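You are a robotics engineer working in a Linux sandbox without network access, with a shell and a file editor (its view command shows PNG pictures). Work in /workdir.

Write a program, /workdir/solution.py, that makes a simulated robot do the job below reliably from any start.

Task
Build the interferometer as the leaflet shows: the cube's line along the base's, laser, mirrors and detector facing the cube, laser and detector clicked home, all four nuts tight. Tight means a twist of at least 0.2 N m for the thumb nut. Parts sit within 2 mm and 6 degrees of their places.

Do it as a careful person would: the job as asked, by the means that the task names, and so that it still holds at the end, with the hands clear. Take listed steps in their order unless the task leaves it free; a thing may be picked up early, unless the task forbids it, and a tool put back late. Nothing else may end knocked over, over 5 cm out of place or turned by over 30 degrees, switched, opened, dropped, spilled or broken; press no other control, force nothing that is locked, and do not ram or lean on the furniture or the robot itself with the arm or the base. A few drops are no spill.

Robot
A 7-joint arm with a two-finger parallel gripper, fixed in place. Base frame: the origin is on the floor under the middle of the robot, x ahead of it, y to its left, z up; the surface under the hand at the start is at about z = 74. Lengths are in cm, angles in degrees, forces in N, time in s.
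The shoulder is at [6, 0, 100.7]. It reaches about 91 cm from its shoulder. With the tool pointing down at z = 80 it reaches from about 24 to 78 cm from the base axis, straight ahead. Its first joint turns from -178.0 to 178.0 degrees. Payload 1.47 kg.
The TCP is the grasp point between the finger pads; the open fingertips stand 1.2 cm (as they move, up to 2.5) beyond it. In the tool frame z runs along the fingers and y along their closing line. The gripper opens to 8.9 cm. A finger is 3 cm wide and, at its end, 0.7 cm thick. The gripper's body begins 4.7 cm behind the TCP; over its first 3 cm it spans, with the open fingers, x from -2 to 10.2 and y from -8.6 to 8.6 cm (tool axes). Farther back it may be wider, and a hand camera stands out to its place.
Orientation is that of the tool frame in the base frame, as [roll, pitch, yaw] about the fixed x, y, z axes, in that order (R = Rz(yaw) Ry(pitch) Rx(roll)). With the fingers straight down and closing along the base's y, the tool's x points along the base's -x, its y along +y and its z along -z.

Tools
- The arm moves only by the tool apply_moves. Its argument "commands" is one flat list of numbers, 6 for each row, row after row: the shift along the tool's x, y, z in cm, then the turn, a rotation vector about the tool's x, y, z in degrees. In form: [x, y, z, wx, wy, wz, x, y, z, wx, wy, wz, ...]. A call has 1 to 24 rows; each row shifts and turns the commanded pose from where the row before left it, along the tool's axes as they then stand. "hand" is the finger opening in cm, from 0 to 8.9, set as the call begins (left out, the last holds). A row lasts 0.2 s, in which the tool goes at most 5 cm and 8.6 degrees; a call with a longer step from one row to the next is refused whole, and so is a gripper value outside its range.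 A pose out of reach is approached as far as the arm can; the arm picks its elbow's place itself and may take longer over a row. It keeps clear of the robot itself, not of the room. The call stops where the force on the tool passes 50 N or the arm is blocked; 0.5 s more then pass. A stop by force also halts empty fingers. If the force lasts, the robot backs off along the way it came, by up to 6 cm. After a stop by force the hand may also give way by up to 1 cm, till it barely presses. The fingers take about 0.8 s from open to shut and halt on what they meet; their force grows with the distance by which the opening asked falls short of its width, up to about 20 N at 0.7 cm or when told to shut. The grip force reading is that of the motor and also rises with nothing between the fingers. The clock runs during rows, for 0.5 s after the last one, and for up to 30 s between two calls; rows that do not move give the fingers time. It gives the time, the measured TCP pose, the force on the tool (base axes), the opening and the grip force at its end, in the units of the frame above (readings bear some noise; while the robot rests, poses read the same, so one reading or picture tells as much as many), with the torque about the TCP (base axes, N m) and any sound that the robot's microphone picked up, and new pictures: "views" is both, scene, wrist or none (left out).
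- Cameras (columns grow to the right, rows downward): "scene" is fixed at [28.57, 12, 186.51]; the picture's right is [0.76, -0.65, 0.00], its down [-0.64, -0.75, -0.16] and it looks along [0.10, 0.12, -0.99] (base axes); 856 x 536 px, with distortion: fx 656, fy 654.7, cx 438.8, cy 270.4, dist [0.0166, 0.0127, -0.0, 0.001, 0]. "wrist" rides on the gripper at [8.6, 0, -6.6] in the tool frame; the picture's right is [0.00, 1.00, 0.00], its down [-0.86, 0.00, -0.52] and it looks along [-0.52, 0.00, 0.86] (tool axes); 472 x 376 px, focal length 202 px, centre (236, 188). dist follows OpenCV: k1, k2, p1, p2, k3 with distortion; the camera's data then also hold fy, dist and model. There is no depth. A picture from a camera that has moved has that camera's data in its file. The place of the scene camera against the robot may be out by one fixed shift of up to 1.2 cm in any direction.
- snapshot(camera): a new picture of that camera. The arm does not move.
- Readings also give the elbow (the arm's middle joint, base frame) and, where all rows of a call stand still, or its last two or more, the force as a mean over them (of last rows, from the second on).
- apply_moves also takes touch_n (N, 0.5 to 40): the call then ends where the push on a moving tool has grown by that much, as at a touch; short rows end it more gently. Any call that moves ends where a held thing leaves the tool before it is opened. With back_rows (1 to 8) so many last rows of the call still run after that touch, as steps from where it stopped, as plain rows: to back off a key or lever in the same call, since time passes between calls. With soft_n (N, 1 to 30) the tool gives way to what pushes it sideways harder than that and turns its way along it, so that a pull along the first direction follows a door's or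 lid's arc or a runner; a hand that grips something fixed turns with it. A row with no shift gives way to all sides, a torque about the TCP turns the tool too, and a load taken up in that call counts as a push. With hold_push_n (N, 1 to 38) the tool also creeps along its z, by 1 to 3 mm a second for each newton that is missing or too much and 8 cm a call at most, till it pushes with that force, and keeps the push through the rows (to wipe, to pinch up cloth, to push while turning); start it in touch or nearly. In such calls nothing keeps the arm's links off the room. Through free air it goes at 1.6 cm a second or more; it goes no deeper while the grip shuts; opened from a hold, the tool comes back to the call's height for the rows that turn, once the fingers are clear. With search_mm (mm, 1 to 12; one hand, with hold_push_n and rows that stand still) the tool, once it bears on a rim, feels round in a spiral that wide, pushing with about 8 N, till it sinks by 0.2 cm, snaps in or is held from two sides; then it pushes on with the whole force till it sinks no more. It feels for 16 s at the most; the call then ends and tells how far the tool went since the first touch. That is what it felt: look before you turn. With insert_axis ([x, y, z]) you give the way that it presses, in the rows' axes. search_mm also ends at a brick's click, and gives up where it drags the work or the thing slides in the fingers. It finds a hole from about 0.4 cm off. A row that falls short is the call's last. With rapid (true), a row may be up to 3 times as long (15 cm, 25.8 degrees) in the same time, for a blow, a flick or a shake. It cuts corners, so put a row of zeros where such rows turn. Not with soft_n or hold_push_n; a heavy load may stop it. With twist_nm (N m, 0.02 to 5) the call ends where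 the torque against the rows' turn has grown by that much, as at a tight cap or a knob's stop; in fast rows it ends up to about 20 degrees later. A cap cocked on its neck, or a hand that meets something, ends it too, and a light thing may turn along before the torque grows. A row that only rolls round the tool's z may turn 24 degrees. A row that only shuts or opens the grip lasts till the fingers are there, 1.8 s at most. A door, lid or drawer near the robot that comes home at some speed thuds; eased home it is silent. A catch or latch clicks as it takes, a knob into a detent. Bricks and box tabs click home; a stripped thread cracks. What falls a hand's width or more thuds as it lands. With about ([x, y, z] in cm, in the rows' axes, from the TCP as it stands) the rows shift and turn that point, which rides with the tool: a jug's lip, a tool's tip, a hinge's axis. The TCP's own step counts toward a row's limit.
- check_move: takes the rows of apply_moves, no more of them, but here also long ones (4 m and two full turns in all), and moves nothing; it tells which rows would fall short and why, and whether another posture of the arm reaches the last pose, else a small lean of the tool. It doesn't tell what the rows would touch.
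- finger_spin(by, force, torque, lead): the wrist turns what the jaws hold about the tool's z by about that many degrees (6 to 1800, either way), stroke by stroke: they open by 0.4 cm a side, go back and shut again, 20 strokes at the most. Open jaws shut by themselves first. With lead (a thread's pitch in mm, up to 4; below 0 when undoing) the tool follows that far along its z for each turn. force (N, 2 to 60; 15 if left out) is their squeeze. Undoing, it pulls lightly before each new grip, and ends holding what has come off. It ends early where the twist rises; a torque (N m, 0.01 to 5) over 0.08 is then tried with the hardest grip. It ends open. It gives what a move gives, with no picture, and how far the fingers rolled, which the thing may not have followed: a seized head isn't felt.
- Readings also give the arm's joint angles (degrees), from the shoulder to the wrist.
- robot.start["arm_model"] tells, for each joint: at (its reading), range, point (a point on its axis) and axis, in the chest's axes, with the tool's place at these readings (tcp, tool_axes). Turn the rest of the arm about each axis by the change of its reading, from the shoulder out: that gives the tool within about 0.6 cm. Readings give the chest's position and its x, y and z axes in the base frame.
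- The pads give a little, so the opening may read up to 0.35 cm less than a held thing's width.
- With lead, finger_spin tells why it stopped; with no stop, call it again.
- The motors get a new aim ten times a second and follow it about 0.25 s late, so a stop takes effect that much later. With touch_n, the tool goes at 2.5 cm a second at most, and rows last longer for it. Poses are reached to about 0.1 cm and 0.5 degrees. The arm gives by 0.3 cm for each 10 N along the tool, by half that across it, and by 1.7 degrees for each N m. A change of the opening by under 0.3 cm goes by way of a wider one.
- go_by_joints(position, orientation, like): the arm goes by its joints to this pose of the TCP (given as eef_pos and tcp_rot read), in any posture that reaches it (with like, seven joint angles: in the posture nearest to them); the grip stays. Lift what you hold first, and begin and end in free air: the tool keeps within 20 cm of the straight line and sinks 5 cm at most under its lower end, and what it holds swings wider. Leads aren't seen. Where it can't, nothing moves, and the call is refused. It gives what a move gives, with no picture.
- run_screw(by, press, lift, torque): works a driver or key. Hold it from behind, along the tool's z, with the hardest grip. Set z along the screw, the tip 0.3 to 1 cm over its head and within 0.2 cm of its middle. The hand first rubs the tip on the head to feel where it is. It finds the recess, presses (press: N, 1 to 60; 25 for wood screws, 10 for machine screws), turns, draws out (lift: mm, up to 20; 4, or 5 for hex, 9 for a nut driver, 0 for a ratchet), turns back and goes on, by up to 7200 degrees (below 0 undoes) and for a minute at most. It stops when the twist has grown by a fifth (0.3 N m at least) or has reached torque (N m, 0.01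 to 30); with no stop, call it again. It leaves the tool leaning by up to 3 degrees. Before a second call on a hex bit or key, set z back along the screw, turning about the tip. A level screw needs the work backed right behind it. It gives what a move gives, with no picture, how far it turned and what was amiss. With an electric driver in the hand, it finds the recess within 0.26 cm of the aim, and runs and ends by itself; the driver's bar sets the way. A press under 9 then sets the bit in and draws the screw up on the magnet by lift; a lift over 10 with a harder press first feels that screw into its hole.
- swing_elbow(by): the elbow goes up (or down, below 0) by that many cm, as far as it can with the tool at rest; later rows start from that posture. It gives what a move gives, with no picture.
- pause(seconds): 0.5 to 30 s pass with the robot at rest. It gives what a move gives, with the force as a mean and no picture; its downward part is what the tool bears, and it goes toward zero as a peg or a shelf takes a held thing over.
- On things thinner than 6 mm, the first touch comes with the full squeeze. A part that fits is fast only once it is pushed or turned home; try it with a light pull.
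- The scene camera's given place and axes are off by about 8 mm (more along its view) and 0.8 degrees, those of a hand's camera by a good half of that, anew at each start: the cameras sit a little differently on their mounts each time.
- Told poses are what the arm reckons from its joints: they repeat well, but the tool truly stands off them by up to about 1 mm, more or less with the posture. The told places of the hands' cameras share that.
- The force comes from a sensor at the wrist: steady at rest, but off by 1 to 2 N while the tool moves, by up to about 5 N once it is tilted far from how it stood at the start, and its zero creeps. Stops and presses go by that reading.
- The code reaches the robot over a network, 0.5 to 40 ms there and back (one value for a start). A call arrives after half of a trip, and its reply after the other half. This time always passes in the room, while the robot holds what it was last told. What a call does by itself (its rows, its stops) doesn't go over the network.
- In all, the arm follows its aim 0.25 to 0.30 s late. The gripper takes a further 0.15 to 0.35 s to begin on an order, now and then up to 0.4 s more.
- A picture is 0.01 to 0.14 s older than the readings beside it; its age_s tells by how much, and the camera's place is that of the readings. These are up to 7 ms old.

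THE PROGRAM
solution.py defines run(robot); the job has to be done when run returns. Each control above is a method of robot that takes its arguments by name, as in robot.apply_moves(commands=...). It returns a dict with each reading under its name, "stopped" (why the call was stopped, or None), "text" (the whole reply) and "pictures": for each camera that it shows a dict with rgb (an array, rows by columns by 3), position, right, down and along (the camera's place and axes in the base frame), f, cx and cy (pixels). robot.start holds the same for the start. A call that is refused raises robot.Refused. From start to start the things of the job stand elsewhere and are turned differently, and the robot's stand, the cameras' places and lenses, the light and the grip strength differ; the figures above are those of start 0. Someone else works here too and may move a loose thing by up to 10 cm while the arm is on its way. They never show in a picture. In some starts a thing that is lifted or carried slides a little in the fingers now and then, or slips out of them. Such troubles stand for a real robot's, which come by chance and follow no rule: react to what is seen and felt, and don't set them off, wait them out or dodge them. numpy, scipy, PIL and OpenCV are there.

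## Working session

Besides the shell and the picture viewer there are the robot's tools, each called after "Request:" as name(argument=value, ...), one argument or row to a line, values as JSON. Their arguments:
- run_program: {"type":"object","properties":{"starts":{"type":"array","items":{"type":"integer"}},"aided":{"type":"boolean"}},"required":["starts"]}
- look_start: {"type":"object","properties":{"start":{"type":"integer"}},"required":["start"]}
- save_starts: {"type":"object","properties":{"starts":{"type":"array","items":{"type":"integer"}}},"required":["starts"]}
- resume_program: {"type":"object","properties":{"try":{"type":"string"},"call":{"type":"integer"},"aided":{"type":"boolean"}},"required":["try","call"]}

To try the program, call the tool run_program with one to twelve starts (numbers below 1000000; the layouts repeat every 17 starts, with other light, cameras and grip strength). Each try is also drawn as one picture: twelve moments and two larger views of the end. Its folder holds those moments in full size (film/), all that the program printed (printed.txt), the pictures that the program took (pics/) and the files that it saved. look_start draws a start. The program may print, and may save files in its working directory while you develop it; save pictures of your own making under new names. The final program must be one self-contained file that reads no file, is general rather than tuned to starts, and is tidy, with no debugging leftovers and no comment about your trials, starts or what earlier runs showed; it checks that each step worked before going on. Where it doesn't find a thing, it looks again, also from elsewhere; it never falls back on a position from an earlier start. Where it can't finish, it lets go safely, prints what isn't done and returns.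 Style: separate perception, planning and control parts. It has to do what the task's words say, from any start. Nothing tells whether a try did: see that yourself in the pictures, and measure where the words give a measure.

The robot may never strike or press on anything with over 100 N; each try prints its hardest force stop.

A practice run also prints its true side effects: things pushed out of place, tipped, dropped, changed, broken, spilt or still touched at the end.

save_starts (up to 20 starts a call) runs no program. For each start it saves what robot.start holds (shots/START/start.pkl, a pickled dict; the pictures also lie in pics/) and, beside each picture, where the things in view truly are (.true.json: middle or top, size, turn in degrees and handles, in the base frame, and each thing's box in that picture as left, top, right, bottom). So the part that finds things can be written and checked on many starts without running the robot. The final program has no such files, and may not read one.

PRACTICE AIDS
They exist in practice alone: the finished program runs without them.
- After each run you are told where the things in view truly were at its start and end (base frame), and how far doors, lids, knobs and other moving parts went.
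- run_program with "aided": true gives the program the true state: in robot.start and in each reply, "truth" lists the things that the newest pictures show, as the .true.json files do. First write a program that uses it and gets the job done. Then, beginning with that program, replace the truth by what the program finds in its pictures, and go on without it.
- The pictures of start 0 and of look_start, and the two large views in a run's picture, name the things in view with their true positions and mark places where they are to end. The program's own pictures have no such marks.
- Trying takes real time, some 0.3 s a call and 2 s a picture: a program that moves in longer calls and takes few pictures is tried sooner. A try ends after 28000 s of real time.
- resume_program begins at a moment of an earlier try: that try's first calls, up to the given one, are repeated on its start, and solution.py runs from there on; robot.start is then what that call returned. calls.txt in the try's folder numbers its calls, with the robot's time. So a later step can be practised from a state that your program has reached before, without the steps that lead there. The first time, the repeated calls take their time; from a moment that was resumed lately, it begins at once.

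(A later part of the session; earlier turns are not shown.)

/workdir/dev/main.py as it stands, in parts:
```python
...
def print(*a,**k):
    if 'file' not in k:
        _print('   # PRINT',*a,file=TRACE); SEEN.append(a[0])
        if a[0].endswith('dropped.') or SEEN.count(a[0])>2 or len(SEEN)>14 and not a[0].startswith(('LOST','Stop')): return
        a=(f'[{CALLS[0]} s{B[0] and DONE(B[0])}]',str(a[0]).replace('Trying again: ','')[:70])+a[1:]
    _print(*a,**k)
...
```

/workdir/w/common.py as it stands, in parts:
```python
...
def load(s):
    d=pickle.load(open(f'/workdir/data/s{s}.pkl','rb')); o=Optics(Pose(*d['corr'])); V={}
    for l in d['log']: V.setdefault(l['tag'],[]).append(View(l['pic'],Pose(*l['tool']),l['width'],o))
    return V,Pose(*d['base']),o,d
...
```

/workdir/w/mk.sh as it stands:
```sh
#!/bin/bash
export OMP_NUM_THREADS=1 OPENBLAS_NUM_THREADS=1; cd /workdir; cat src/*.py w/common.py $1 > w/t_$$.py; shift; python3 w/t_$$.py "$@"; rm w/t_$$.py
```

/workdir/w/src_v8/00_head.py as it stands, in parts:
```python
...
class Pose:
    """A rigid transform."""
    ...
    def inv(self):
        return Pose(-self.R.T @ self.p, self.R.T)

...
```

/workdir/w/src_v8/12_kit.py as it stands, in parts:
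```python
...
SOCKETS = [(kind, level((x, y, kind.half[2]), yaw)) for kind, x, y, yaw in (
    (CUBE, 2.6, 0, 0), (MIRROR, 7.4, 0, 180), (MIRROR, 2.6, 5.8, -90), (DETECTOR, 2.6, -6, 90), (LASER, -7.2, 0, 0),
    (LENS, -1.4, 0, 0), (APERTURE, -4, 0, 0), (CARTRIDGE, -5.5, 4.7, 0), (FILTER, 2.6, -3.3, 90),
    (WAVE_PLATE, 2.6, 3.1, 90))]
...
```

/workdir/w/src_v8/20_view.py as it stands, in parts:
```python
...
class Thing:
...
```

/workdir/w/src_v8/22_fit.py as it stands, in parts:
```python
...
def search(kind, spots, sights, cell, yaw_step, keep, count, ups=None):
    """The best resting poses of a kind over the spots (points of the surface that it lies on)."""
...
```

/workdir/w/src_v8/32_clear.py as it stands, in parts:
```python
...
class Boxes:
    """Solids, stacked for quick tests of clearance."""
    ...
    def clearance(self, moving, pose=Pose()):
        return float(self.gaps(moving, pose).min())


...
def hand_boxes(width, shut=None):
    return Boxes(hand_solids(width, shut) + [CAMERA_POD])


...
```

```bash
cd /workdir && cat src/34_grasp.py
```

```text
@dataclass
class Grasp:
    """The tool's pose in the thing's frame, the width between the pads, and the opening to come with."""
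    tool: Pose
    width: float
    opening: float
    merit: float

    @property
    def hand(self):
        """All that the hand sweeps as it closes."""
        return hand_boxes(round(self.opening, 2), round(self.width, 2))

    @property
    def ajar(self):
        """The same, stopping just short of the thing."""
        return hand_boxes(round(self.opening, 2), round(self.width + 0.2, 2))


def closing_axes(handle):
    """The nearly level lines along which the fingers can close on a solid, with its width along each."""
    axes = handle.pose.R.T
    if not handle.round:
        lines = list(zip(axes, 2 * handle.half))
    elif abs(axes[2, 2]) > 0.7:
        lines = [(spoke, 2 * handle.half[0]) for spoke in turn(axes[2], np.arange(0, 180, 15)) @ axes[0]]
    else:
        lines = [(unit(np.cross(axes[2], EZ)), 2 * handle.half[0]), (axes[2], 2 * handle.half[2])]
    return [(sense * axis, width) for axis, width in lines for sense in (1, -1) if abs(axis[2]) < 0.6 and width < 6]


def grasps(thing, leans):
    """All sensible grasps of a thing as it lies, with the tool at these leans from upright; the best first."""
    pad = np.array([(x, 0, -z) for x in midpoints(2.8, 0.14) for z in np.arange(0.12, 3.4, 0.14)])
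    found = []
    for handle in [thing.solids[k] for k in thing.kind.handles]:
        for closing, width in closing_axes(handle):
            down = unit(closing * closing[2] - EZ)
            side = np.cross(closing, down)
            local = np.abs(down @ handle.pose.R)
            depth = local[2] * handle.half[2] + (math.hypot(*local[:2]) * handle.half[0] if handle.round
                                                 else local[:2] @ handle.half[:2])
            on_face = thing.kind.half[0] < 0.9 and thing.kind.period and abs(closing @ thing.pose.R[:, 0]) > 0.9
            standing = thing.pose.tilt < 30
            least, most = -0.25 if standing and thing.kind is NUT else 0, 2 * depth - (0.4 if standing else 0.24)
            lifts = [lift for lift in (-0.2, 0.02, 0.17, 0.3, 0.42, 0.55, 0.85, 1.15, 1.45, 1.8, 2.2)
                     if least < lift < most]
            for lean in leans:
                R = turn(closing, -lean) @ np.c_[side, closing, down]
                sine = math.sin(math.radians(lean))
                ways = np.array(list(itertools.product(lifts, np.arange(-5, 6) * 0.4 if lean else np.arange(-2, 3) * 0.5)))
                tips = handle.pose.p + np.outer(depth - ways[:, 0] - 1.5 * abs(sine), down) + np.outer(ways[:, 1], side)
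                touched = tips[:, None] + pad @ R.T
                inside = handle.distance(touched) < 0
                if handle.round and abs(closing @ handle.pose.R[:, 2]) < 0.5:
                    inside &= np.linalg.norm(handle.pose.local(touched)[..., :2], axis=-1) < 0.45
                for tip, (lift, _), points, mask in zip(tips, ways, touched, inside):
                    if mask.sum() >= 15:
                        off_centre = abs((points[mask].mean(0) - handle.pose.p) @ side)
                        bite = 2 * depth - lift - 1.5 * abs(sine)
                        merit = (2 * math.sqrt(min(mask.sum() / 150, 1)) - off_centre * (2.5 if handle.round else 1.2)
                                 - (0.2 if lean else 0.7) * abs((tip - handle.pose.p) @ side)
                                 - 0.4 * abs(bite - thing.kind.bite) - abs(lean) / 40 - 0.9 * on_face
                                 - 1.5 * abs(closing[2]))
                        tool = thing.pose.inv() @ Pose(tip - R[:, 2] * finger_reach(width), R)
                        found += [Grasp(tool, width, width + 1.0, merit), Grasp(tool, width, width + 0.5, merit - 0.6)]
    return sorted(found, key=lambda grasp: -grasp.merit)


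def twins(kind, pose):
    """The poses in which a kind looks the same as in this one, the same way up."""
    return [pose @ level((0, 0, 0), yaw) for yaw in np.arange(0, 360, kind.period or 15)]


def nearest_twin(kind, pose, like):
    return min(twins(kind, pose), key=lambda twin: twin.gap(like)[1])


@dataclass
class Transfer:
    """One pick and place: into the thing's seat if final, else onto a free spot of the bench."""
    thing: Thing
    grasp: Grasp
    origin: Pose
    goal: Pose
    final: bool = False
    seen: Pose = None           # where the camera saw the thing, in the tool's frame, once the fingers had closed

    def slip(self, change):
        """Notes that the thing has moved in the fingers; the change is in the tool's frame."""
        self.grasp, self.seen = replace(self.grasp, tool=self.grasp.tool @ change.inv()), change @ self.seen

    @property
    def in_place(self):
        """Whether the thing is one that fastens, and already stands on the way into its seat."""
        kind, origin, goal = self.thing.kind, self.origin, self.goal
        return (self.final and kind in (NUT, LASER, DETECTOR) and apart(origin.p, goal.p) < 0.35
                and origin.gap(goal)[1] < 8 and (kind is NUT or origin.p[2] < goal.p[2] + 0.35))


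class Planner:
    """Chooses viewpoints, routes and grasps that the arm reaches and that touch nothing else."""

    APPROACH, LIFT = 4.0, 2.5
    UPRIGHT_LEANS = (0, -12, 12, -24, 24, -34)
    TIPPING_LEANS = (-55, -62, -69, 30, 36)

    def __init__(self, kinematics, world):
        self.kinematics, self.world = kinematics, world
        self.mishaps = []           # poses of the tool at which something went wrong

    def distrust(self, tool):
        return sum(distance < 1.5 and angle < 10 for distance, angle in map(tool.gap, self.mishaps))

    def posture(self, tool, around, roll_room=6.0):
        """Joint angles for the tool's pose that keep the wrist and the forearm off the things, or None."""
        q = self.kinematics.posture(tool, roll_room)
        return q if q is not None and around.clearance(self.links(q)) > 0.5 else None

    def links(self, q):
        tool, joints, _ = self.kinematics.forward(q)
        return Boxes([Solid(Pose(joints[4] + share * (joints[3] - joints[4]), tool.R), np.full(3, 4.8))
                      for share in (0, 0.25, 0.5, 0.75)])

    def room(self, grasp, pose, around):
        """Gaps between each obstacle and the hand, as it comes to hold a thing at the pose."""
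        tool = pose @ grasp.tool
        gaps = around.gaps(grasp.hand, tool)
        if gaps.min() > 0.1:
            for way, share in itertools.product((-tool.R[:, 2], EZ), (0.5, 1)):
                gaps = np.minimum(gaps, around.gaps(grasp.hand, tool.shifted(way * share * self.APPROACH)))
        return gaps

    def approach(self, thing):
        """From how far the fingers come at a thing; less on the base, whose far side is hard to reach."""
        return self.APPROACH * (0.6 if self.world.on_base(thing.pose.p) else 1)

    def reaches(self, tool, around, back, rise):
        return (all(self.posture(tool.shifted(way), around) is not None for way in (0, -tool.R[:, 2] * back, EZ * rise))
                and self.above(tool.shifted(-tool.R[:, 2] * back), 13, None, around)[0] is not None)

    def choose_goal(self, grasp, goals, around, rise=3.0):
        """The first of the goals at which this grasp can let go."""
        for goal in goals:
            if (self.room(grasp, goal, around).min() > 0.15
                    and self.reaches(goal @ grasp.tool, around, self.APPROACH / 2, rise)):
                return goal
        return None

    def best_transfer(self, thing, leans, goals_for, around=None, rise=3.0, any_will_do=False):
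        """The best grasp that also suits one of its goals; goals_for(grasp) lists those."""
        around, bench = around or obstacles(self.world, thing), Boxes([bench_solid(self.world)])
        beside = around.top > min(solid.corners[:, 2].min() for solid in thing.solids) + 0.25
        own = Boxes(thing.solids)
        best, best_score, reached, failures = None, -np.inf, {}, {}
        for grasp in grasps(thing, leans):
            if grasp.merit + 1.5 <= best_score or (best and any_will_do):
                break
            tool, way = thing.pose @ grasp.tool, (*grasp.tool.R.round(2).ravel(), *(grasp.tool.p / 8).round())
            if not reached.get(way, True) or failures.get(way, 0) > 300:
                continue
            gaps = self.room(grasp, thing.pose, around)
            score = grasp.merit + 3 * gaps[beside].min(initial=0.5) - self.distrust(tool)
            if gaps.min() <= 0.1 or score <= best_score or own.clearance(grasp.ajar, tool) <= 0.03:
                continue
            if way not in reached:
                reached[way] = self.reaches(tool, around, self.approach(thing), self.LIFT)
            goals = goals_for(grasp) if reached[way] else []
            if goals and bench.clearance(grasp.hand, goals[0] @ grasp.tool) <= 0.15:
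                continue
            goal = self.choose_goal(grasp, goals, around, rise)
            if not goal:
                failures[way] = failures.get(way, 0) + (len(goals) or np.inf)
                continue
            fall = goal.p[2] - self.world.table - thing.kind.rest_height(goal.R)
            score -= self.distrust(goal @ grasp.tool) + (0 if self.world.on_base(goal.p) else fall)
            if score > best_score:
                best, best_score = Transfer(thing, grasp, thing.pose, goal), score
        return best

    def easiest_first(self, grasp, goals):
        """The goals in the order of how little they roll the wrist and how little the tool leans inward."""
        def strain(goal):
            tool = goal @ grasp.tool
            outward = unit((tool.p - self.kinematics.shoulder) * (1, 1, 0))
            return 3 * self.distrust(tool) - (tool.R[:, 0] + tool.R[:, 2] / 2) @ outward
        return sorted(goals, key=strain)

    def free_spots(self, thing, radius, count=6):
        """Open places of the bench within easy reach, the best first."""
        world = self.world
        spots = bench_grid(world, 1.5).reshape(-1, 3)
        free = np.min([world.inset(spots) - 1] + [np.linalg.norm(spots - p, axis=1) - 10 for p in world.taken], axis=0)
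        for other in world.things:
            for solid in other.solids[:4] if other is not thing else ():
                free = np.minimum(free, solid.distance(spots + 0.3 * EZ) - 4 * (other.kind is LEAFLET))
            if other.kind is WALL and other is not thing:
                free[np.all(np.abs(other.pose.local(spots)[:, :2]) < (9.6, 7.9), axis=1)] = 0
        reach = np.linalg.norm((spots - self.kinematics.shoulder)[:, :2], axis=1)
        cost = (0.03 * np.linalg.norm(spots - thing.pose.p, axis=1) - 0.5 * np.minimum(free - radius, 8)
                + 0.2 * np.maximum(np.abs(reach - 48) - 10, 0) + 1000 * (free < radius + 1.5))
        chosen = []
        while len(chosen) < count and cost.min() < 500:
            chosen.append(spots[cost.argmin()])
            cost[np.linalg.norm(spots - chosen[-1], axis=1) < 6] = 1000
        return chosen

    def bench_poses(self, thing, R):
        """Poses with the side up that R has up, at each free spot in turn, in steps of yaw."""
        radius = 12.5 if thing.kind is WALL else 15 if thing.kind is LID else 2
        return [[Pose(spot + thing.kind.rest_height(R) * EZ, spin @ R) for spin in turn(EZ, np.arange(0, 360, 20))]
                for spot in self.free_spots(thing, radius)]

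    def tipping(self, thing, **options):
        """A transfer that tips a lying or upside-down thing by a quarter turn towards standing."""
        kind, bench, known = thing.kind, Boxes([bench_solid(self.world)]), {}

        def goals_for(grasp):
            tool = thing.pose @ grasp.tool
            axis = tool.R[:, 1] * -np.sign(np.cross(-EZ, tool.R[:, 2]) @ tool.R[:, 1])
            R = settle(kind, Pose(R=turn(axis, 90) @ thing.pose.R)).R
            if kind.uprightness(R) < kind.uprightness(thing.pose.R) + 0.4:
                return []
            key = R.round(1).tobytes()
            if key not in known:
                known[key] = self.bench_poses(thing, R)
            goals = [goal for poses in known[key] for goal in self.easiest_first(grasp, poses)[:6]]
            if goals and (kind is NUT or kind.rest_height(R) < 0.7):    # the fingers meet the bench before so flat a thing
                fall = max(0.25 - bench.clearance(grasp.hand, goals[0] @ grasp.tool), 0)
                return [goal.raised(fall) for goal in goals] if fall < 1.6 else []
            return goals

        return self.best_transfer(thing, self.TIPPING_LEANS, goals_for, **options)

    def shifting(self, thing, places):
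        """A transfer that puts a thing, as it lies, in one of the places."""
        return self.best_transfer(thing, self.UPRIGHT_LEANS + (34, -45), lambda grasp: [
            goal for poses in places for goal in self.easiest_first(grasp, poses)[:6]])

    def clearing(self, thing):
        """A transfer that takes a thing out into the open; one that is propped up is laid flat if the grasp allows."""
        flat_down = settle(thing.kind, thing.pose)
        transfer = self.shifting(thing, self.bench_poses(thing, flat_down.R))
        if not transfer and flat_down.gap(thing.pose)[1] > 3:
            transfer = self.shifting(thing, self.bench_poses(thing, thing.pose.R))
        return transfer

    def parking(self, transfer):
        """Where to set the held thing down again as it lay; its old place if no other will do."""
        thing, grasp = transfer.thing, transfer.grasp
        places = self.bench_poses(thing, settle(thing.kind, transfer.origin).R)
        goals = [goal for poses in places for goal in self.easiest_first(grasp, poses)[:6]]
        return self.choose_goal(grasp, goals, obstacles(self.world, thing)) or transfer.origin

    def seating(self, thing, seat, **options):
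        """A transfer of a standing thing into its seat."""
        goals = twins(thing.kind, self.world.base.pose @ seat)
        if apart(thing.pose.p, goals[0].p) < 0.35:
            goals = [goal for goal in goals if goal.gap(thing.pose)[1] < 8] or goals

        def goals_for(grasp):
            on_axis = np.linalg.norm(grasp.tool.p[:2]) < 0.02 and grasp.tool.tilt > 179
            return self.easiest_first(grasp, goals) if on_axis or thing.kind is not NUT else []

        transfer = self.best_transfer(thing, (0,) if thing.kind is NUT else self.UPRIGHT_LEANS, goals_for,
                                      rise=HOVER_HEIGHTS[thing.kind], **options)
        return transfer and replace(transfer, final=True)

    def advancing(self, thing, seat, **options):
        """A transfer that seats a standing thing, or tips up one that lies."""
        if thing.pose.tilt < 8:
            return self.seating(thing, seat, **options)
        return self.tipping(thing, **options) if thing.pose.tilt > 40 else None

    def handy_places(self, thing, seat):
        """Poses on the bench from which a thing could be taken further."""
        around, origin, places = obstacles(self.world, thing), thing.pose, []
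        for poses in self.bench_poses(thing, settle(thing.kind, origin).R):
            places.append([])
            for pose in poses[::2]:
                thing.pose = pose
                if self.advancing(thing, seat, around=around, any_will_do=True):
                    places[-1].append(pose)
            if sum(map(len, places)) >= 10:
                break
        thing.pose = origin
        return places

    def neighbours(self, thing, seat):
        """What may be taken away to get at a thing or its seat: loose things first, then those that sit unfastened."""
        def gap(other):
            points = [thing.pose.p] + ([] if other.built_in and other.kind is not WALL else [self.world.base.pose(seat.p)])
            return min(solid.distance(point) for solid in other.solids for point in points)

        others = [other for other in self.world.things if other is not thing and other.kind in (*SMALL_KINDS, WALL, LID)]
        others.sort(key=gap)
        near = [other for other in others if not other.built_in and gap(other) < 6]
        if thing.kind in SMALL_KINDS and thing.kind is not NUT:
            near += [other for other in others if other.built_in and other.kind is WALL and gap(other) < 6]
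            near += [other for other in others if other.built_in and other.kind in SMALL_KINDS
                     and other.kind not in (LASER, DETECTOR, NUT) and gap(other) < 3]
        return near

    def next_transfer(self, thing, seat):
        """The next transfer that brings a thing nearer its seat; if it is hemmed in, one that clears a neighbour."""
        transfer = self.advancing(thing, seat) or self.shifting(thing, self.handy_places(thing, seat))
        propped = settle(thing.kind, thing.pose).gap(thing.pose)[1] > 8
        for other in [thing] * propped + self.neighbours(thing, seat):
            transfer = transfer or self.clearing(other)
        if not transfer:
            self.world.bumps = []
            raise Trouble(f"no way to take hold of the {thing.kind.name}")
        return transfer

    def blanketed(self, without=None):
        """The obstacles, under a blanket that covers small things wherever they may be."""
        return obstacles(self.world, without, BLANKET)

    def viewpoints(self, point, count, distance=5.5, first=0):
        """Tool poses round a point from which the camera sees it well, as different as can be."""
        around, hand = self.blanketed(), hand_boxes(WIDE_OPEN)
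        screens = [solid for thing in self.world.things for solid in thing.solids
                   if thing.kind is not LID and solid.distance(point) > 0.6]
        azimuth, options = self.kinematics.azimuth(point), []
        for heading in range(-150, 151, 25):
            for extra, lean in sorted(itertools.product((0, 1, 2.5, 5, 9), (0, 12, 25, 38)), key=lambda x: x[0] + x[1] / 6):
                R = turn(turn(EZ, azimuth) @ EY, -lean) @ hand_down(azimuth + heading)
                tool = Pose(point - R[:, 2] * (distance + extra), R)
                if around.clearance(hand, tool) > 1.0 and self.posture(tool, around) is not None:
                    eye = tool(CAMERA_SEAT)
                    hidden = np.mean([any(solid.entry(eye, ray[None])[0] < np.linalg.norm(point - eye) for solid in screens)
                                      for ray in unit(point + np.outer((-0.7, 0, 0.7), EZ) - eye)])
                    options.append((tool, unit(eye - point), heading, extra / 20 + 1.2 * hidden + self.distrust(tool)))
                    break
        chosen = []

        def cost(option):
            _, sight_line, heading, flaws = option
            if not chosen:
                return flaws + abs(heading - first) / 300
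            return flaws - min(np.linalg.norm(sight_line - other[1]) for other in chosen)

        while options and len(chosen) < count:
            chosen.append(min(options, key=cost))
            options = [option for option in options if option is not chosen[-1]]
        if not chosen:
            raise Trouble("no place to look from")
        return [option[0] for option in sorted(chosen, key=lambda option: option[2])]

    def above(self, tool, height, q, around):
        """The pose raised to a height over the bench (slantwise if that is out of reach), with its joint angles."""
        rise = max(self.world.table + height - tool.p[2], 0)
        if q is not None and rise and self.kinematics.stretched(q):
            q = np.r_[q[:3], 45, q[4:]]
        for slant in (0, 0.35, 0.8):
            pose = tool.shifted(rise * (EZ + slant * self.kinematics.handier(tool.p)))
            joints = self.posture(pose, around) if q is None else self.kinematics.descend(pose, q)
            if joints is not None and (not self.kinematics.stretched(joints) or rise == 0 or slant == 0.8):
                return pose, joints
        return None, None

    def route(self, start, q, goal, leaving, moving, without=None):
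        """A clear way: the pose to rise to, the joint angles to swing through, and the pose to sink from.

        moving are the hand and its load on the way, leaving all that they sweep as the fingers are set for it.
        """
        around, covered = obstacles(self.world, without), self.blanketed(without)
        for height in (0, 8, 10, 12, 14, 17, 21, 26, 32):
            (risen, first), (sunk, last) = self.above(start, height, q, around), self.above(goal, height, None, around)
            if risen and sunk and covered.clearance(leaving, risen) > 0.5:
                path = np.linspace(first, last, 2 + int(np.abs(last - first).max() / 3))
                if all(covered.clearance(moving, self.kinematics.forward(joints)[0]) > 0.9
                       and around.clearance(self.links(joints)) > 0.4 for joints in path):
                    return risen, path, sunk
        raise Trouble("no clear way for the arm")
```

```bash
cd /workdir && cat > w/t_pop.py <<'EOF'
import glob,re,os
rows=[]
for f in sorted(glob.glob('runs/0[12][0-9]_start*/trace.txt')):
    r=os.path.dirname(f)
    if r<'runs/018' or not os.path.exists(r+'/log.pkl'): continue
    L=[l for l in open(f) if 'set_hand<let_go' in l and "'hand': 1.1}" in l]
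    if not L: continue
    d=pickle.load(open(r+'/log.pkl','rb'))
    for l in L:
        c=int(l.split()[0]); p=np.array(eval(re.search(r"\} 1 (\[[^\]]*\])",l)[1])); F=re.search(r"F (\[[^\]]*\])",l)[1]
        e=[x for x in d['log'] if x['call']<c and x['state']][-1]
        b=Pose(*e['state']['things'][0][1:3]); T=b.inv()@Pose(p,e['tool'][1])
        if np.abs(T.p[:2]).max()>12: continue
        hb=hand_boxes(1.1)
        g=[Boxes(Thing(k,s).solids).clearance(hb,T) for k,s in SOCKETS]
        print(r[5:],c,'POP' if 'pop' in l else '   ',T.p,'z',T.R[:,2],'det %.2f las %.2f min %.2f(%d)'%(g[3],g[4],min(g),np.argmin(g)),F)
    del d
EOF
w/mk.sh w/t_pop.py
```

```text
018_start34 764     [ 0.03 -7.63  3.54] z [ 0.01  0.   -1.  ] det -0.03 las 3.00 min -0.03(3) [-0.12, 0.44, -0.27]
018_start35 586     [-0.29 -7.76  3.52] z [-0.21 -0.   -0.98] det 0.21 las 3.00 min 0.21(3) [0.02, -0.37, -1.31]
018_start36 555     [-0.51  7.72  3.56] z [-0.   -0.01 -1.  ] det 3.00 las 3.00 min 0.32(2) [-0.36, 0.14, -0.52]
018_start39 659     [-0.48 -7.69  3.55] z [-0.01  0.   -1.  ] det 0.28 las 3.00 min 0.28(3) [-1.07, -0.64, -0.42]
018_start42 571     [-0.5   7.75  3.54] z [ 0. -0. -1.] det 3.00 las 3.00 min 0.29(2) [0.03, 0.2, -0.97]
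018_start43 620     [-0.05 -7.69  3.51] z [-0.    0.01 -1.  ] det 0.03 las 3.00 min 0.03(3) [-0.25, -0.91, 0.27]
018_start45 602     [ 0.12 -7.65  3.6 ] z [-0.  0. -1.] det -0.01 las 3.00 min -0.01(3) [-0.82, 0.0, 0.37]
018_start46 606 POP [ 0.18 -7.65  3.66] z [-0.  0. -1.] det -0.01 las 3.00 min -0.01(3) [-1.35, -0.46, 0.41]
018_start47 556     [-0.69  7.78  3.6 ] z [ 0. -0. -1.] det 3.00 las 3.00 min 0.48(2) [0.26, -0.12, -0.48]
018_start48 690     [-0.06 -7.82  3.5 ] z [-0.01 -0.   -1.  ] det 0.17 las 3.00 min 0.17(3) [-0.45, -0.2, 0.04]
018_start57 802     [-0.25 -7.87  3.51] z [-0.22  0.   -0.98] det 0.23 las 3.00 min 0.23(3) [0.93, -0.47, -0.17]
019_start100 801 POP [-0.03 -7.69  3.49] z [-0.01 -0.   -1.  ] det 0.04 las 3.00 min 0.04(3) [-1.21, 0.71, -1.52]
019_start103 721     [ 0.12 -7.77  3.79] z [ 0.02 -0.   -1.  ] det 0.11 las 3.00 min 0.11(3) [-0.55, -0.04, -0.71]
019_start105 659     [ 0.11 -7.69  3.73] z [-0.01 -0.   -1.  ] det 0.04 las 3.00 min 0.04(3) [-0.75, 0.1, -0.35]
019_start107 1081     [-0.1   7.73  3.67] z [-0.21  0.   -0.98] det 3.00 las 3.00 min 0.06(2) [-0.78, 1.82, -1.09]
019_start109 722     [-0.22 -7.73  3.63] z [-0.08 -0.   -1.  ] det 0.08 las 3.00 min 0.08(3) [-0.87, 0.52, -0.18]
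019_start112 801     [-0.21 -7.68  3.51] z [-0.21 -0.   -0.98] det 0.13 las 3.00 min 0.13(3) [-0.19, -0.03, 0.15]
019_start113 771     [-0.42 -7.69  3.84] z [-0.03 -0.   -1.  ] det 0.25 las 3.00 min 0.25(3) [-0.47, -0.09, 0.3]
019_start115 815     [-0.12 -7.74  3.73] z [ 0.03  0.   -1.  ] det 0.08 las 3.00 min 0.08(3) [0.33, -0.57, -0.7]
019_start116 780 POP [-0.55 -7.62  4.23] z [ 0.12  0.   -0.99] det 0.06 las 3.00 min 0.06(3) [-0.7, -0.02, 0.22]
020_start119 1052     [-0.52  7.77  3.56] z [-0.01  0.   -1.  ] det 3.00 las 3.00 min 0.33(2) [1.15, -0.16, -0.62]
020_start120 1034     [-0.2  -7.72  3.64] z [-0.2  -0.   -0.98] det 0.14 las 3.00 min 0.14(3) [-0.59, -0.37, -0.22]
020_start122 977     [-0.15 -7.66  3.44] z [-0.01 -0.   -1.  ] det 0.00 las 3.00 min 0.00(3) [0.67, 0.51, 0.89]
020_start123 1187     [-0.68 -7.75  3.46] z [ 0.41 -0.   -0.91] det 0.11 las 3.00 min 0.11(3) [-0.21, -0.17, 0.17]
020_start125 1229     [-0.32  7.71  4.27] z [ 0.01 -0.   -1.  ] det 3.00 las 3.00 min 0.11(2) [-0.12, 0.11, -1.99]
020_start131 944     [-0.08 -7.68  3.63] z [-0. -0. -1.] det 0.03 las 3.00 min 0.03(3) [0.01, 0.12, 0.37]
021_start127 1056     [ 0.08 -7.73  3.69] z [-0. -0. -1.] det 0.09 las 3.00 min 0.09(3) [0.6, 0.65, -0.55]
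021_start136 931     [-0.61  7.71  3.6 ] z [-0. -0. -1.] det 3.00 las 3.00 min 0.41(2) [0.44, -0.63, -0.15]
021_start143 834     [-1.23 -7.69  3.76] z [ 0.42  0.   -0.91] det 0.12 las 3.00 min 0.12(3) [0.17, 0.21, -0.69]
021_start150 1191     [-0.58  7.65  3.52] z [-0.  0. -1.] det 3.00 las 3.00 min 0.38(2) [0.38, 0.27, 0.91]
021_start151 1079     [-0.43 -7.8   3.51] z [ 0.01  0.01 -1.  ] det 0.20 las 3.00 min 0.20(3) [-0.49, 1.01, -0.45]
021_start152 1165     [-0.45 -7.73  3.62] z [ 0.01  0.   -1.  ] det 0.22 las 3.00 min 0.22(3) [0.63, 0.38, 0.02]
022_start200 596     [ 0.08 -7.72  3.63] z [ 0.01  0.   -1.  ] det 0.07 las 3.00 min 0.07(3) [-1.14, -0.69, -0.59]
022_start201 636     [ 0.22 -7.72  4.32] z [-0.   -0.01 -1.  ] det 0.07 las 3.00 min 0.07(3) [-0.45, 1.73, -0.64]
022_start202 756     [ 0.13 -7.64  3.72] z [-0.04  0.   -1.  ] det -0.04 las 3.00 min -0.04(3) [0.54, -0.1, 0.13]
022_start203 613     [-0.   -7.67  3.53] z [-0.  0. -1.] det 0.02 las 3.00 min 0.02(3) [0.13, -0.38, -0.51]
022_start204 739     [ 0.01 -7.7   3.57] z [-0.  0. -1.] det 0.06 las 3.00 min 0.06(3) [-0.24, -0.36, -0.41]
022_start205 585     [-0.45 -7.83  3.35] z [-0.21 -0.   -0.98] det 0.33 las 3.00 min 0.33(3) [0.56, -0.32, 0.02]
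022_start206 607     [-0.55  7.72  3.73] z [ 0.04 -0.   -1.  ] det 3.00 las 3.00 min 0.25(2) [-1.06, 0.59, -0.49]
022_start207 575     [ 0.   -7.76  3.74] z [-0. -0. -1.] det 0.11 las 3.00 min 0.11(3) [-0.65, 0.4, -0.16]
022_start208 835     [-0.61 -7.79  3.26] z [ 0.41 -0.01 -0.91] det 0.15 las 3.00 min 0.15(3) [1.3, -0.63, -1.69]
022_start209 643 POP [ 0.19 -7.68  3.72] z [ 0. -0. -1.] det 0.02 las 3.00 min 0.02(3) [-0.7, -0.47, -0.09]
022_start210 749     [-0.02 -7.66  3.69] z [ 0. -0. -1.] det 0.01 las 3.00 min 0.01(3) [-0.46, 0.56, -0.09]
022_start211 560 POP [-0.62 -7.75  3.77] z [ 0.35  0.   -0.94] det 0.09 las 3.00 min 0.09(3) [-0.23, 0.12, 0.51]
023_start213 934     [-0.08 -7.73  3.81] z [ 0.01 -0.   -1.  ] det 0.07 las 3.00 min 0.07(3) [-0.13, -0.48, -0.31]
023_start218 951     [-0.07 -7.82  3.46] z [ 0. -0. -1.] det 0.17 las 3.00 min 0.17(3) [0.9, -2.21, -0.29]
023_start221 1159     [-0.43  7.79  3.59] z [-0.  0. -1.] det 3.00 las 3.00 min 0.24(2) [0.24, -0.28, -0.73]
024_start227 921     [-0.01 -7.68  3.6 ] z [ 0.01  0.   -1.  ] det 0.02 las 3.00 min 0.02(3) [-1.93, 0.9, 1.01]
024_start229 920     [-0.09 -7.67  3.6 ] z [-0. -0. -1.] det 0.02 las 3.00 min 0.02(3) [1.07, 1.64, 0.02]
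024_start233 856     [-0.02 -7.66  3.52] z [ 0. -0. -1.] det 0.01 las 3.00 min 0.01(3) [-1.18, 0.02, 1.12]
024_start234 834     [-0.57 -7.66  3.5 ] z [ 0.  0. -1.] det 0.37 las 3.00 min 0.37(3) [0.18, 0.24, -0.67]
024_start236 841     [ 0.01 -7.66  3.61] z [-0.  0. -1.] det -0.01 las 3.00 min -0.01(3) [-0.75, -0.88, -0.75]
024_start237 990 POP [ 0.01 -7.69  3.55] z [ 0.  0. -1.] det 0.03 las 3.00 min 0.03(3) [-0.84, -0.9, -0.56]
024_start240 853     [-0.42  7.76  3.42] z [-0.  0. -1.] det 3.00 las 3.00 min 0.22(2) [-0.9, -0.03, 0.22]
024_start241 891     [ 0.02 -7.7   3.59] z [-0.  0. -1.] det 0.04 las 3.00 min 0.04(3) [0.46, 0.07, -1.35]
024_start243 821     [ 0.01 -7.67  3.55] z [ 0. -0. -1.] det 0.02 las 3.00 min 0.02(3) [-0.45, -0.93, 0.02]
```

```bash
cd /workdir; cat build.sh; grep -n "def hand_down" -A8 src/*.py; grep -n "class World" -A75 src/20_view.py src/26_survey.py src/24_base.py src/22_fit.py | cut -d- -f3- | head -110; grep -n "class Thing" -A32 src/*.py | cut -d- -f3-; grep -c "glide<click_home" runs/*/trace.txt | grep -v ":0"; cat dev/exp_drop4.py
```

```text
#!/bin/bash
# ./build.sh STOP [run_dir step] [experiment.py] : development build
cd /workdir; cat src/*.py dev/main.py > solution.py
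echo "STOP=${1:-99}; RESUME=None; EXPERIMENT=None" >> solution.py
if [ -n "$2" ] && [ "$2" != - ]; then python3 -c "
import pickle,base64,sys
d=pickle.load(open('$2/log.pkl','rb'))['states'][$3]; print('resume at call',d['call'],file=sys.stderr); print('RESUME=',base64.b64encode(pickle.dumps(d)))" >> solution.py; fi
[ -n "$4" ] && cat $4 >> solution.py
python3 -m py_compile solution.py
src/00_head.py:114:def hand_down(heading, lean=0.0):
src/00_head.py-115-    """Tool axes with the fingers down, the camera on the side 'heading', leaning towards it."""
src/00_head.py-116-    return turn(EZ, heading) @ turn(EY, lean) @ np.diag([1.0, -1.0, -1.0])
src/20_view.py:141:class World:
    """What is known of the bench and the things on it."""

    def __init__(self, base_pose):
        self.base = Thing(BASE, base_pose)
        self.things = [self.base]
        self.leads = []             # further guesses at where small things lie
        self.bumps = []             # solids where the fingers met something unseen
        self.taken = []             # places where something unknown lies, till the bench is mapped again
        self.table = base_pose.p[2] - DECK_HEIGHT
        self.outline = base_pose(flat(-75, 75, -35, 55, 0))[:, :2]

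    @property
    def open_steps(self):
        return [step for step in range(len(STEPS)) if all(thing.step != step for thing in self.things)]

    def loose(self, kind):
        return [thing for thing in self.things if thing.kind is kind and not thing.built_in]

    def forget(self, thing):
        self.things = [other for other in self.things if other is not thing]
        self.leads = [other for other in self.leads if other is not thing]

    def ranked(self, kind, goal):
        """Where to look for such a thing: at sure ones, on the base or else near the goal first, then at leads."""
        surest = max((thing.weight for thing in self.loose(kind)), default=0)
        things = sorted(self.loose(kind), key=lambda thing: (-min(thing.weight, surest / 2), not self.on_base(thing.pose.p),
                                                             np.linalg.norm(thing.pose.p - goal)))
        return things + sorted((lead for lead in self.leads if lead.kind is kind), key=lambda lead: -lead.weight)

    def wanted(self, kind):
        """How many of a kind are not built in yet."""
        return sum(STEPS[step][0] is kind for step in self.open_steps)

    def inset(self, points):
        """How far points lie inside the bench top's outline."""
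        sides = unit(np.roll(self.outline, -1, axis=0) - self.outline)
        inward = sides[:, ::-1] * (-1, 1)
        return (np.asarray(points)[..., :2] @ inward.T - (self.outline * inward).sum(1)).min(-1)

    def open_to(self, points, margin):
        """Whether points lie that far inside the bench top's outline, and not behind the leaflet."""
        inside = self.inset(points) > margin
        for stand in self.loose(LEAFLET):
            x, y, _ = np.moveaxis(stand.pose.local(points), -1, 0)
            inside &= (np.abs(x) > 30 + margin) | (y < -margin - 1.5)
        return inside

    def support(self, points, without=None):
        """Height of what a small thing at these points would rest on."""
        solids = [solid for thing in self.things if thing.kind in (BOARD, TRAY, LID, BASE) and thing is not without
                  for solid in thing.solids[:2 if thing.kind is BASE else 1]]
        return top_under(points, solids, self.table, 0)

    def perch(self, points):
        """The same for a thing that has come down on a socket's rim, a built-in part or the lid's knob."""
        tops = [thing.solids[thing.kind.handles[0]] for thing in self.things
                if thing.kind is LID or thing.built_in and thing.kind is not WALL]
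        return top_under(points, self.base.solids[2:2 + len(SOCKETS)] + tops, self.support(points), 0.5)

    def move_base(self, pose):
        change = level(pose.p, pose.yaw) @ self.base.pose.inv()
        for thing in self.things:
            if thing.built_in:
                thing.pose = change @ thing.pose
        self.base.pose = level(pose.p, pose.yaw)

    def on_base(self, point):
        return bool(np.all(np.abs(self.base.pose.local(point)[:2]) < BASE.half[:2] + 0.5))


class Sight:
    """A view set against what the world already explains; evidence of 100 is a clear yes."""

    def __init__(self, view, world, without=()):
        self.view, self.camera = view, view.camera
src/20_view.py:116:class Thing:
    kind: Kind
    pose: Pose
    step: int = None            # the leaflet's step that it was built in with
    weight: float = 0.0         # how strongly the pictures speak for it
    credit: int = 0             # how many more times, after a fall, its edges alone may speak for it

    @property
    def built_in(self):
        return self.step is not None

    @property
    def solids(self):
        return [solid.placed(self.pose) for solid in self.kind.shape.solids]


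def top_under(points, solids, lowest, margin):
    """Height of the highest of the upright solids that stand under the points, or within a margin of them."""
    height = np.full(np.shape(points)[:-1], lowest)
    for solid in solids:
        over = np.all(np.abs(solid.pose.local(points)[..., :2]) < solid.half[:2] + margin, axis=-1)
        height = np.where(over, np.maximum(height, solid.pose.p[2] + solid.half[2]), height)
    return height


class World:
    """What is known of the bench and the things on it."""

    def __init__(self, base_pose):
        self.base = Thing(BASE, base_pose)
        self.things = [self.base]
        self.leads = []             # further guesses at where small things lie
        self.bumps = []             # solids where the fingers met something unseen
runs/019_start107/trace.txt:1

def EXPERIMENT(b):
    rnd=np.random.default_rng(int(abs(b.world.base.pose.p[0]*1e4)))
    plan={0,1,2} | set(map(int,3+rnd.choice(7,3,replace=False)))|{10}; aim0=Handler.aim
    def aim(s,seat,height):
        home=aim0(s,seat,height); st=DONE(b); a=s.arm
        if st in plan and (height<2 or st==10 and height<6 or rnd.random()<0.5):
            plan.discard(st); off=np.r_[rnd.normal(size=2)*rnd.choice([0.05,0.3,0.6]),0]
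            a.glide(Pose(a.aim.p+off,turn(EZ,rnd.normal()*rnd.choice([1,10]))@a.aim.R),0.8,touch_n=5); debug('!drop',a.held.thing.kind.name,height,off.round(1))
            a.set_hand(min(a.width+1.0,8.8)); a.glide(a.tool.raised(3.5),1.5); a.set_hand(0); raise Trouble('dropped')
        return home
    Handler.aim=aim; b.build()
```

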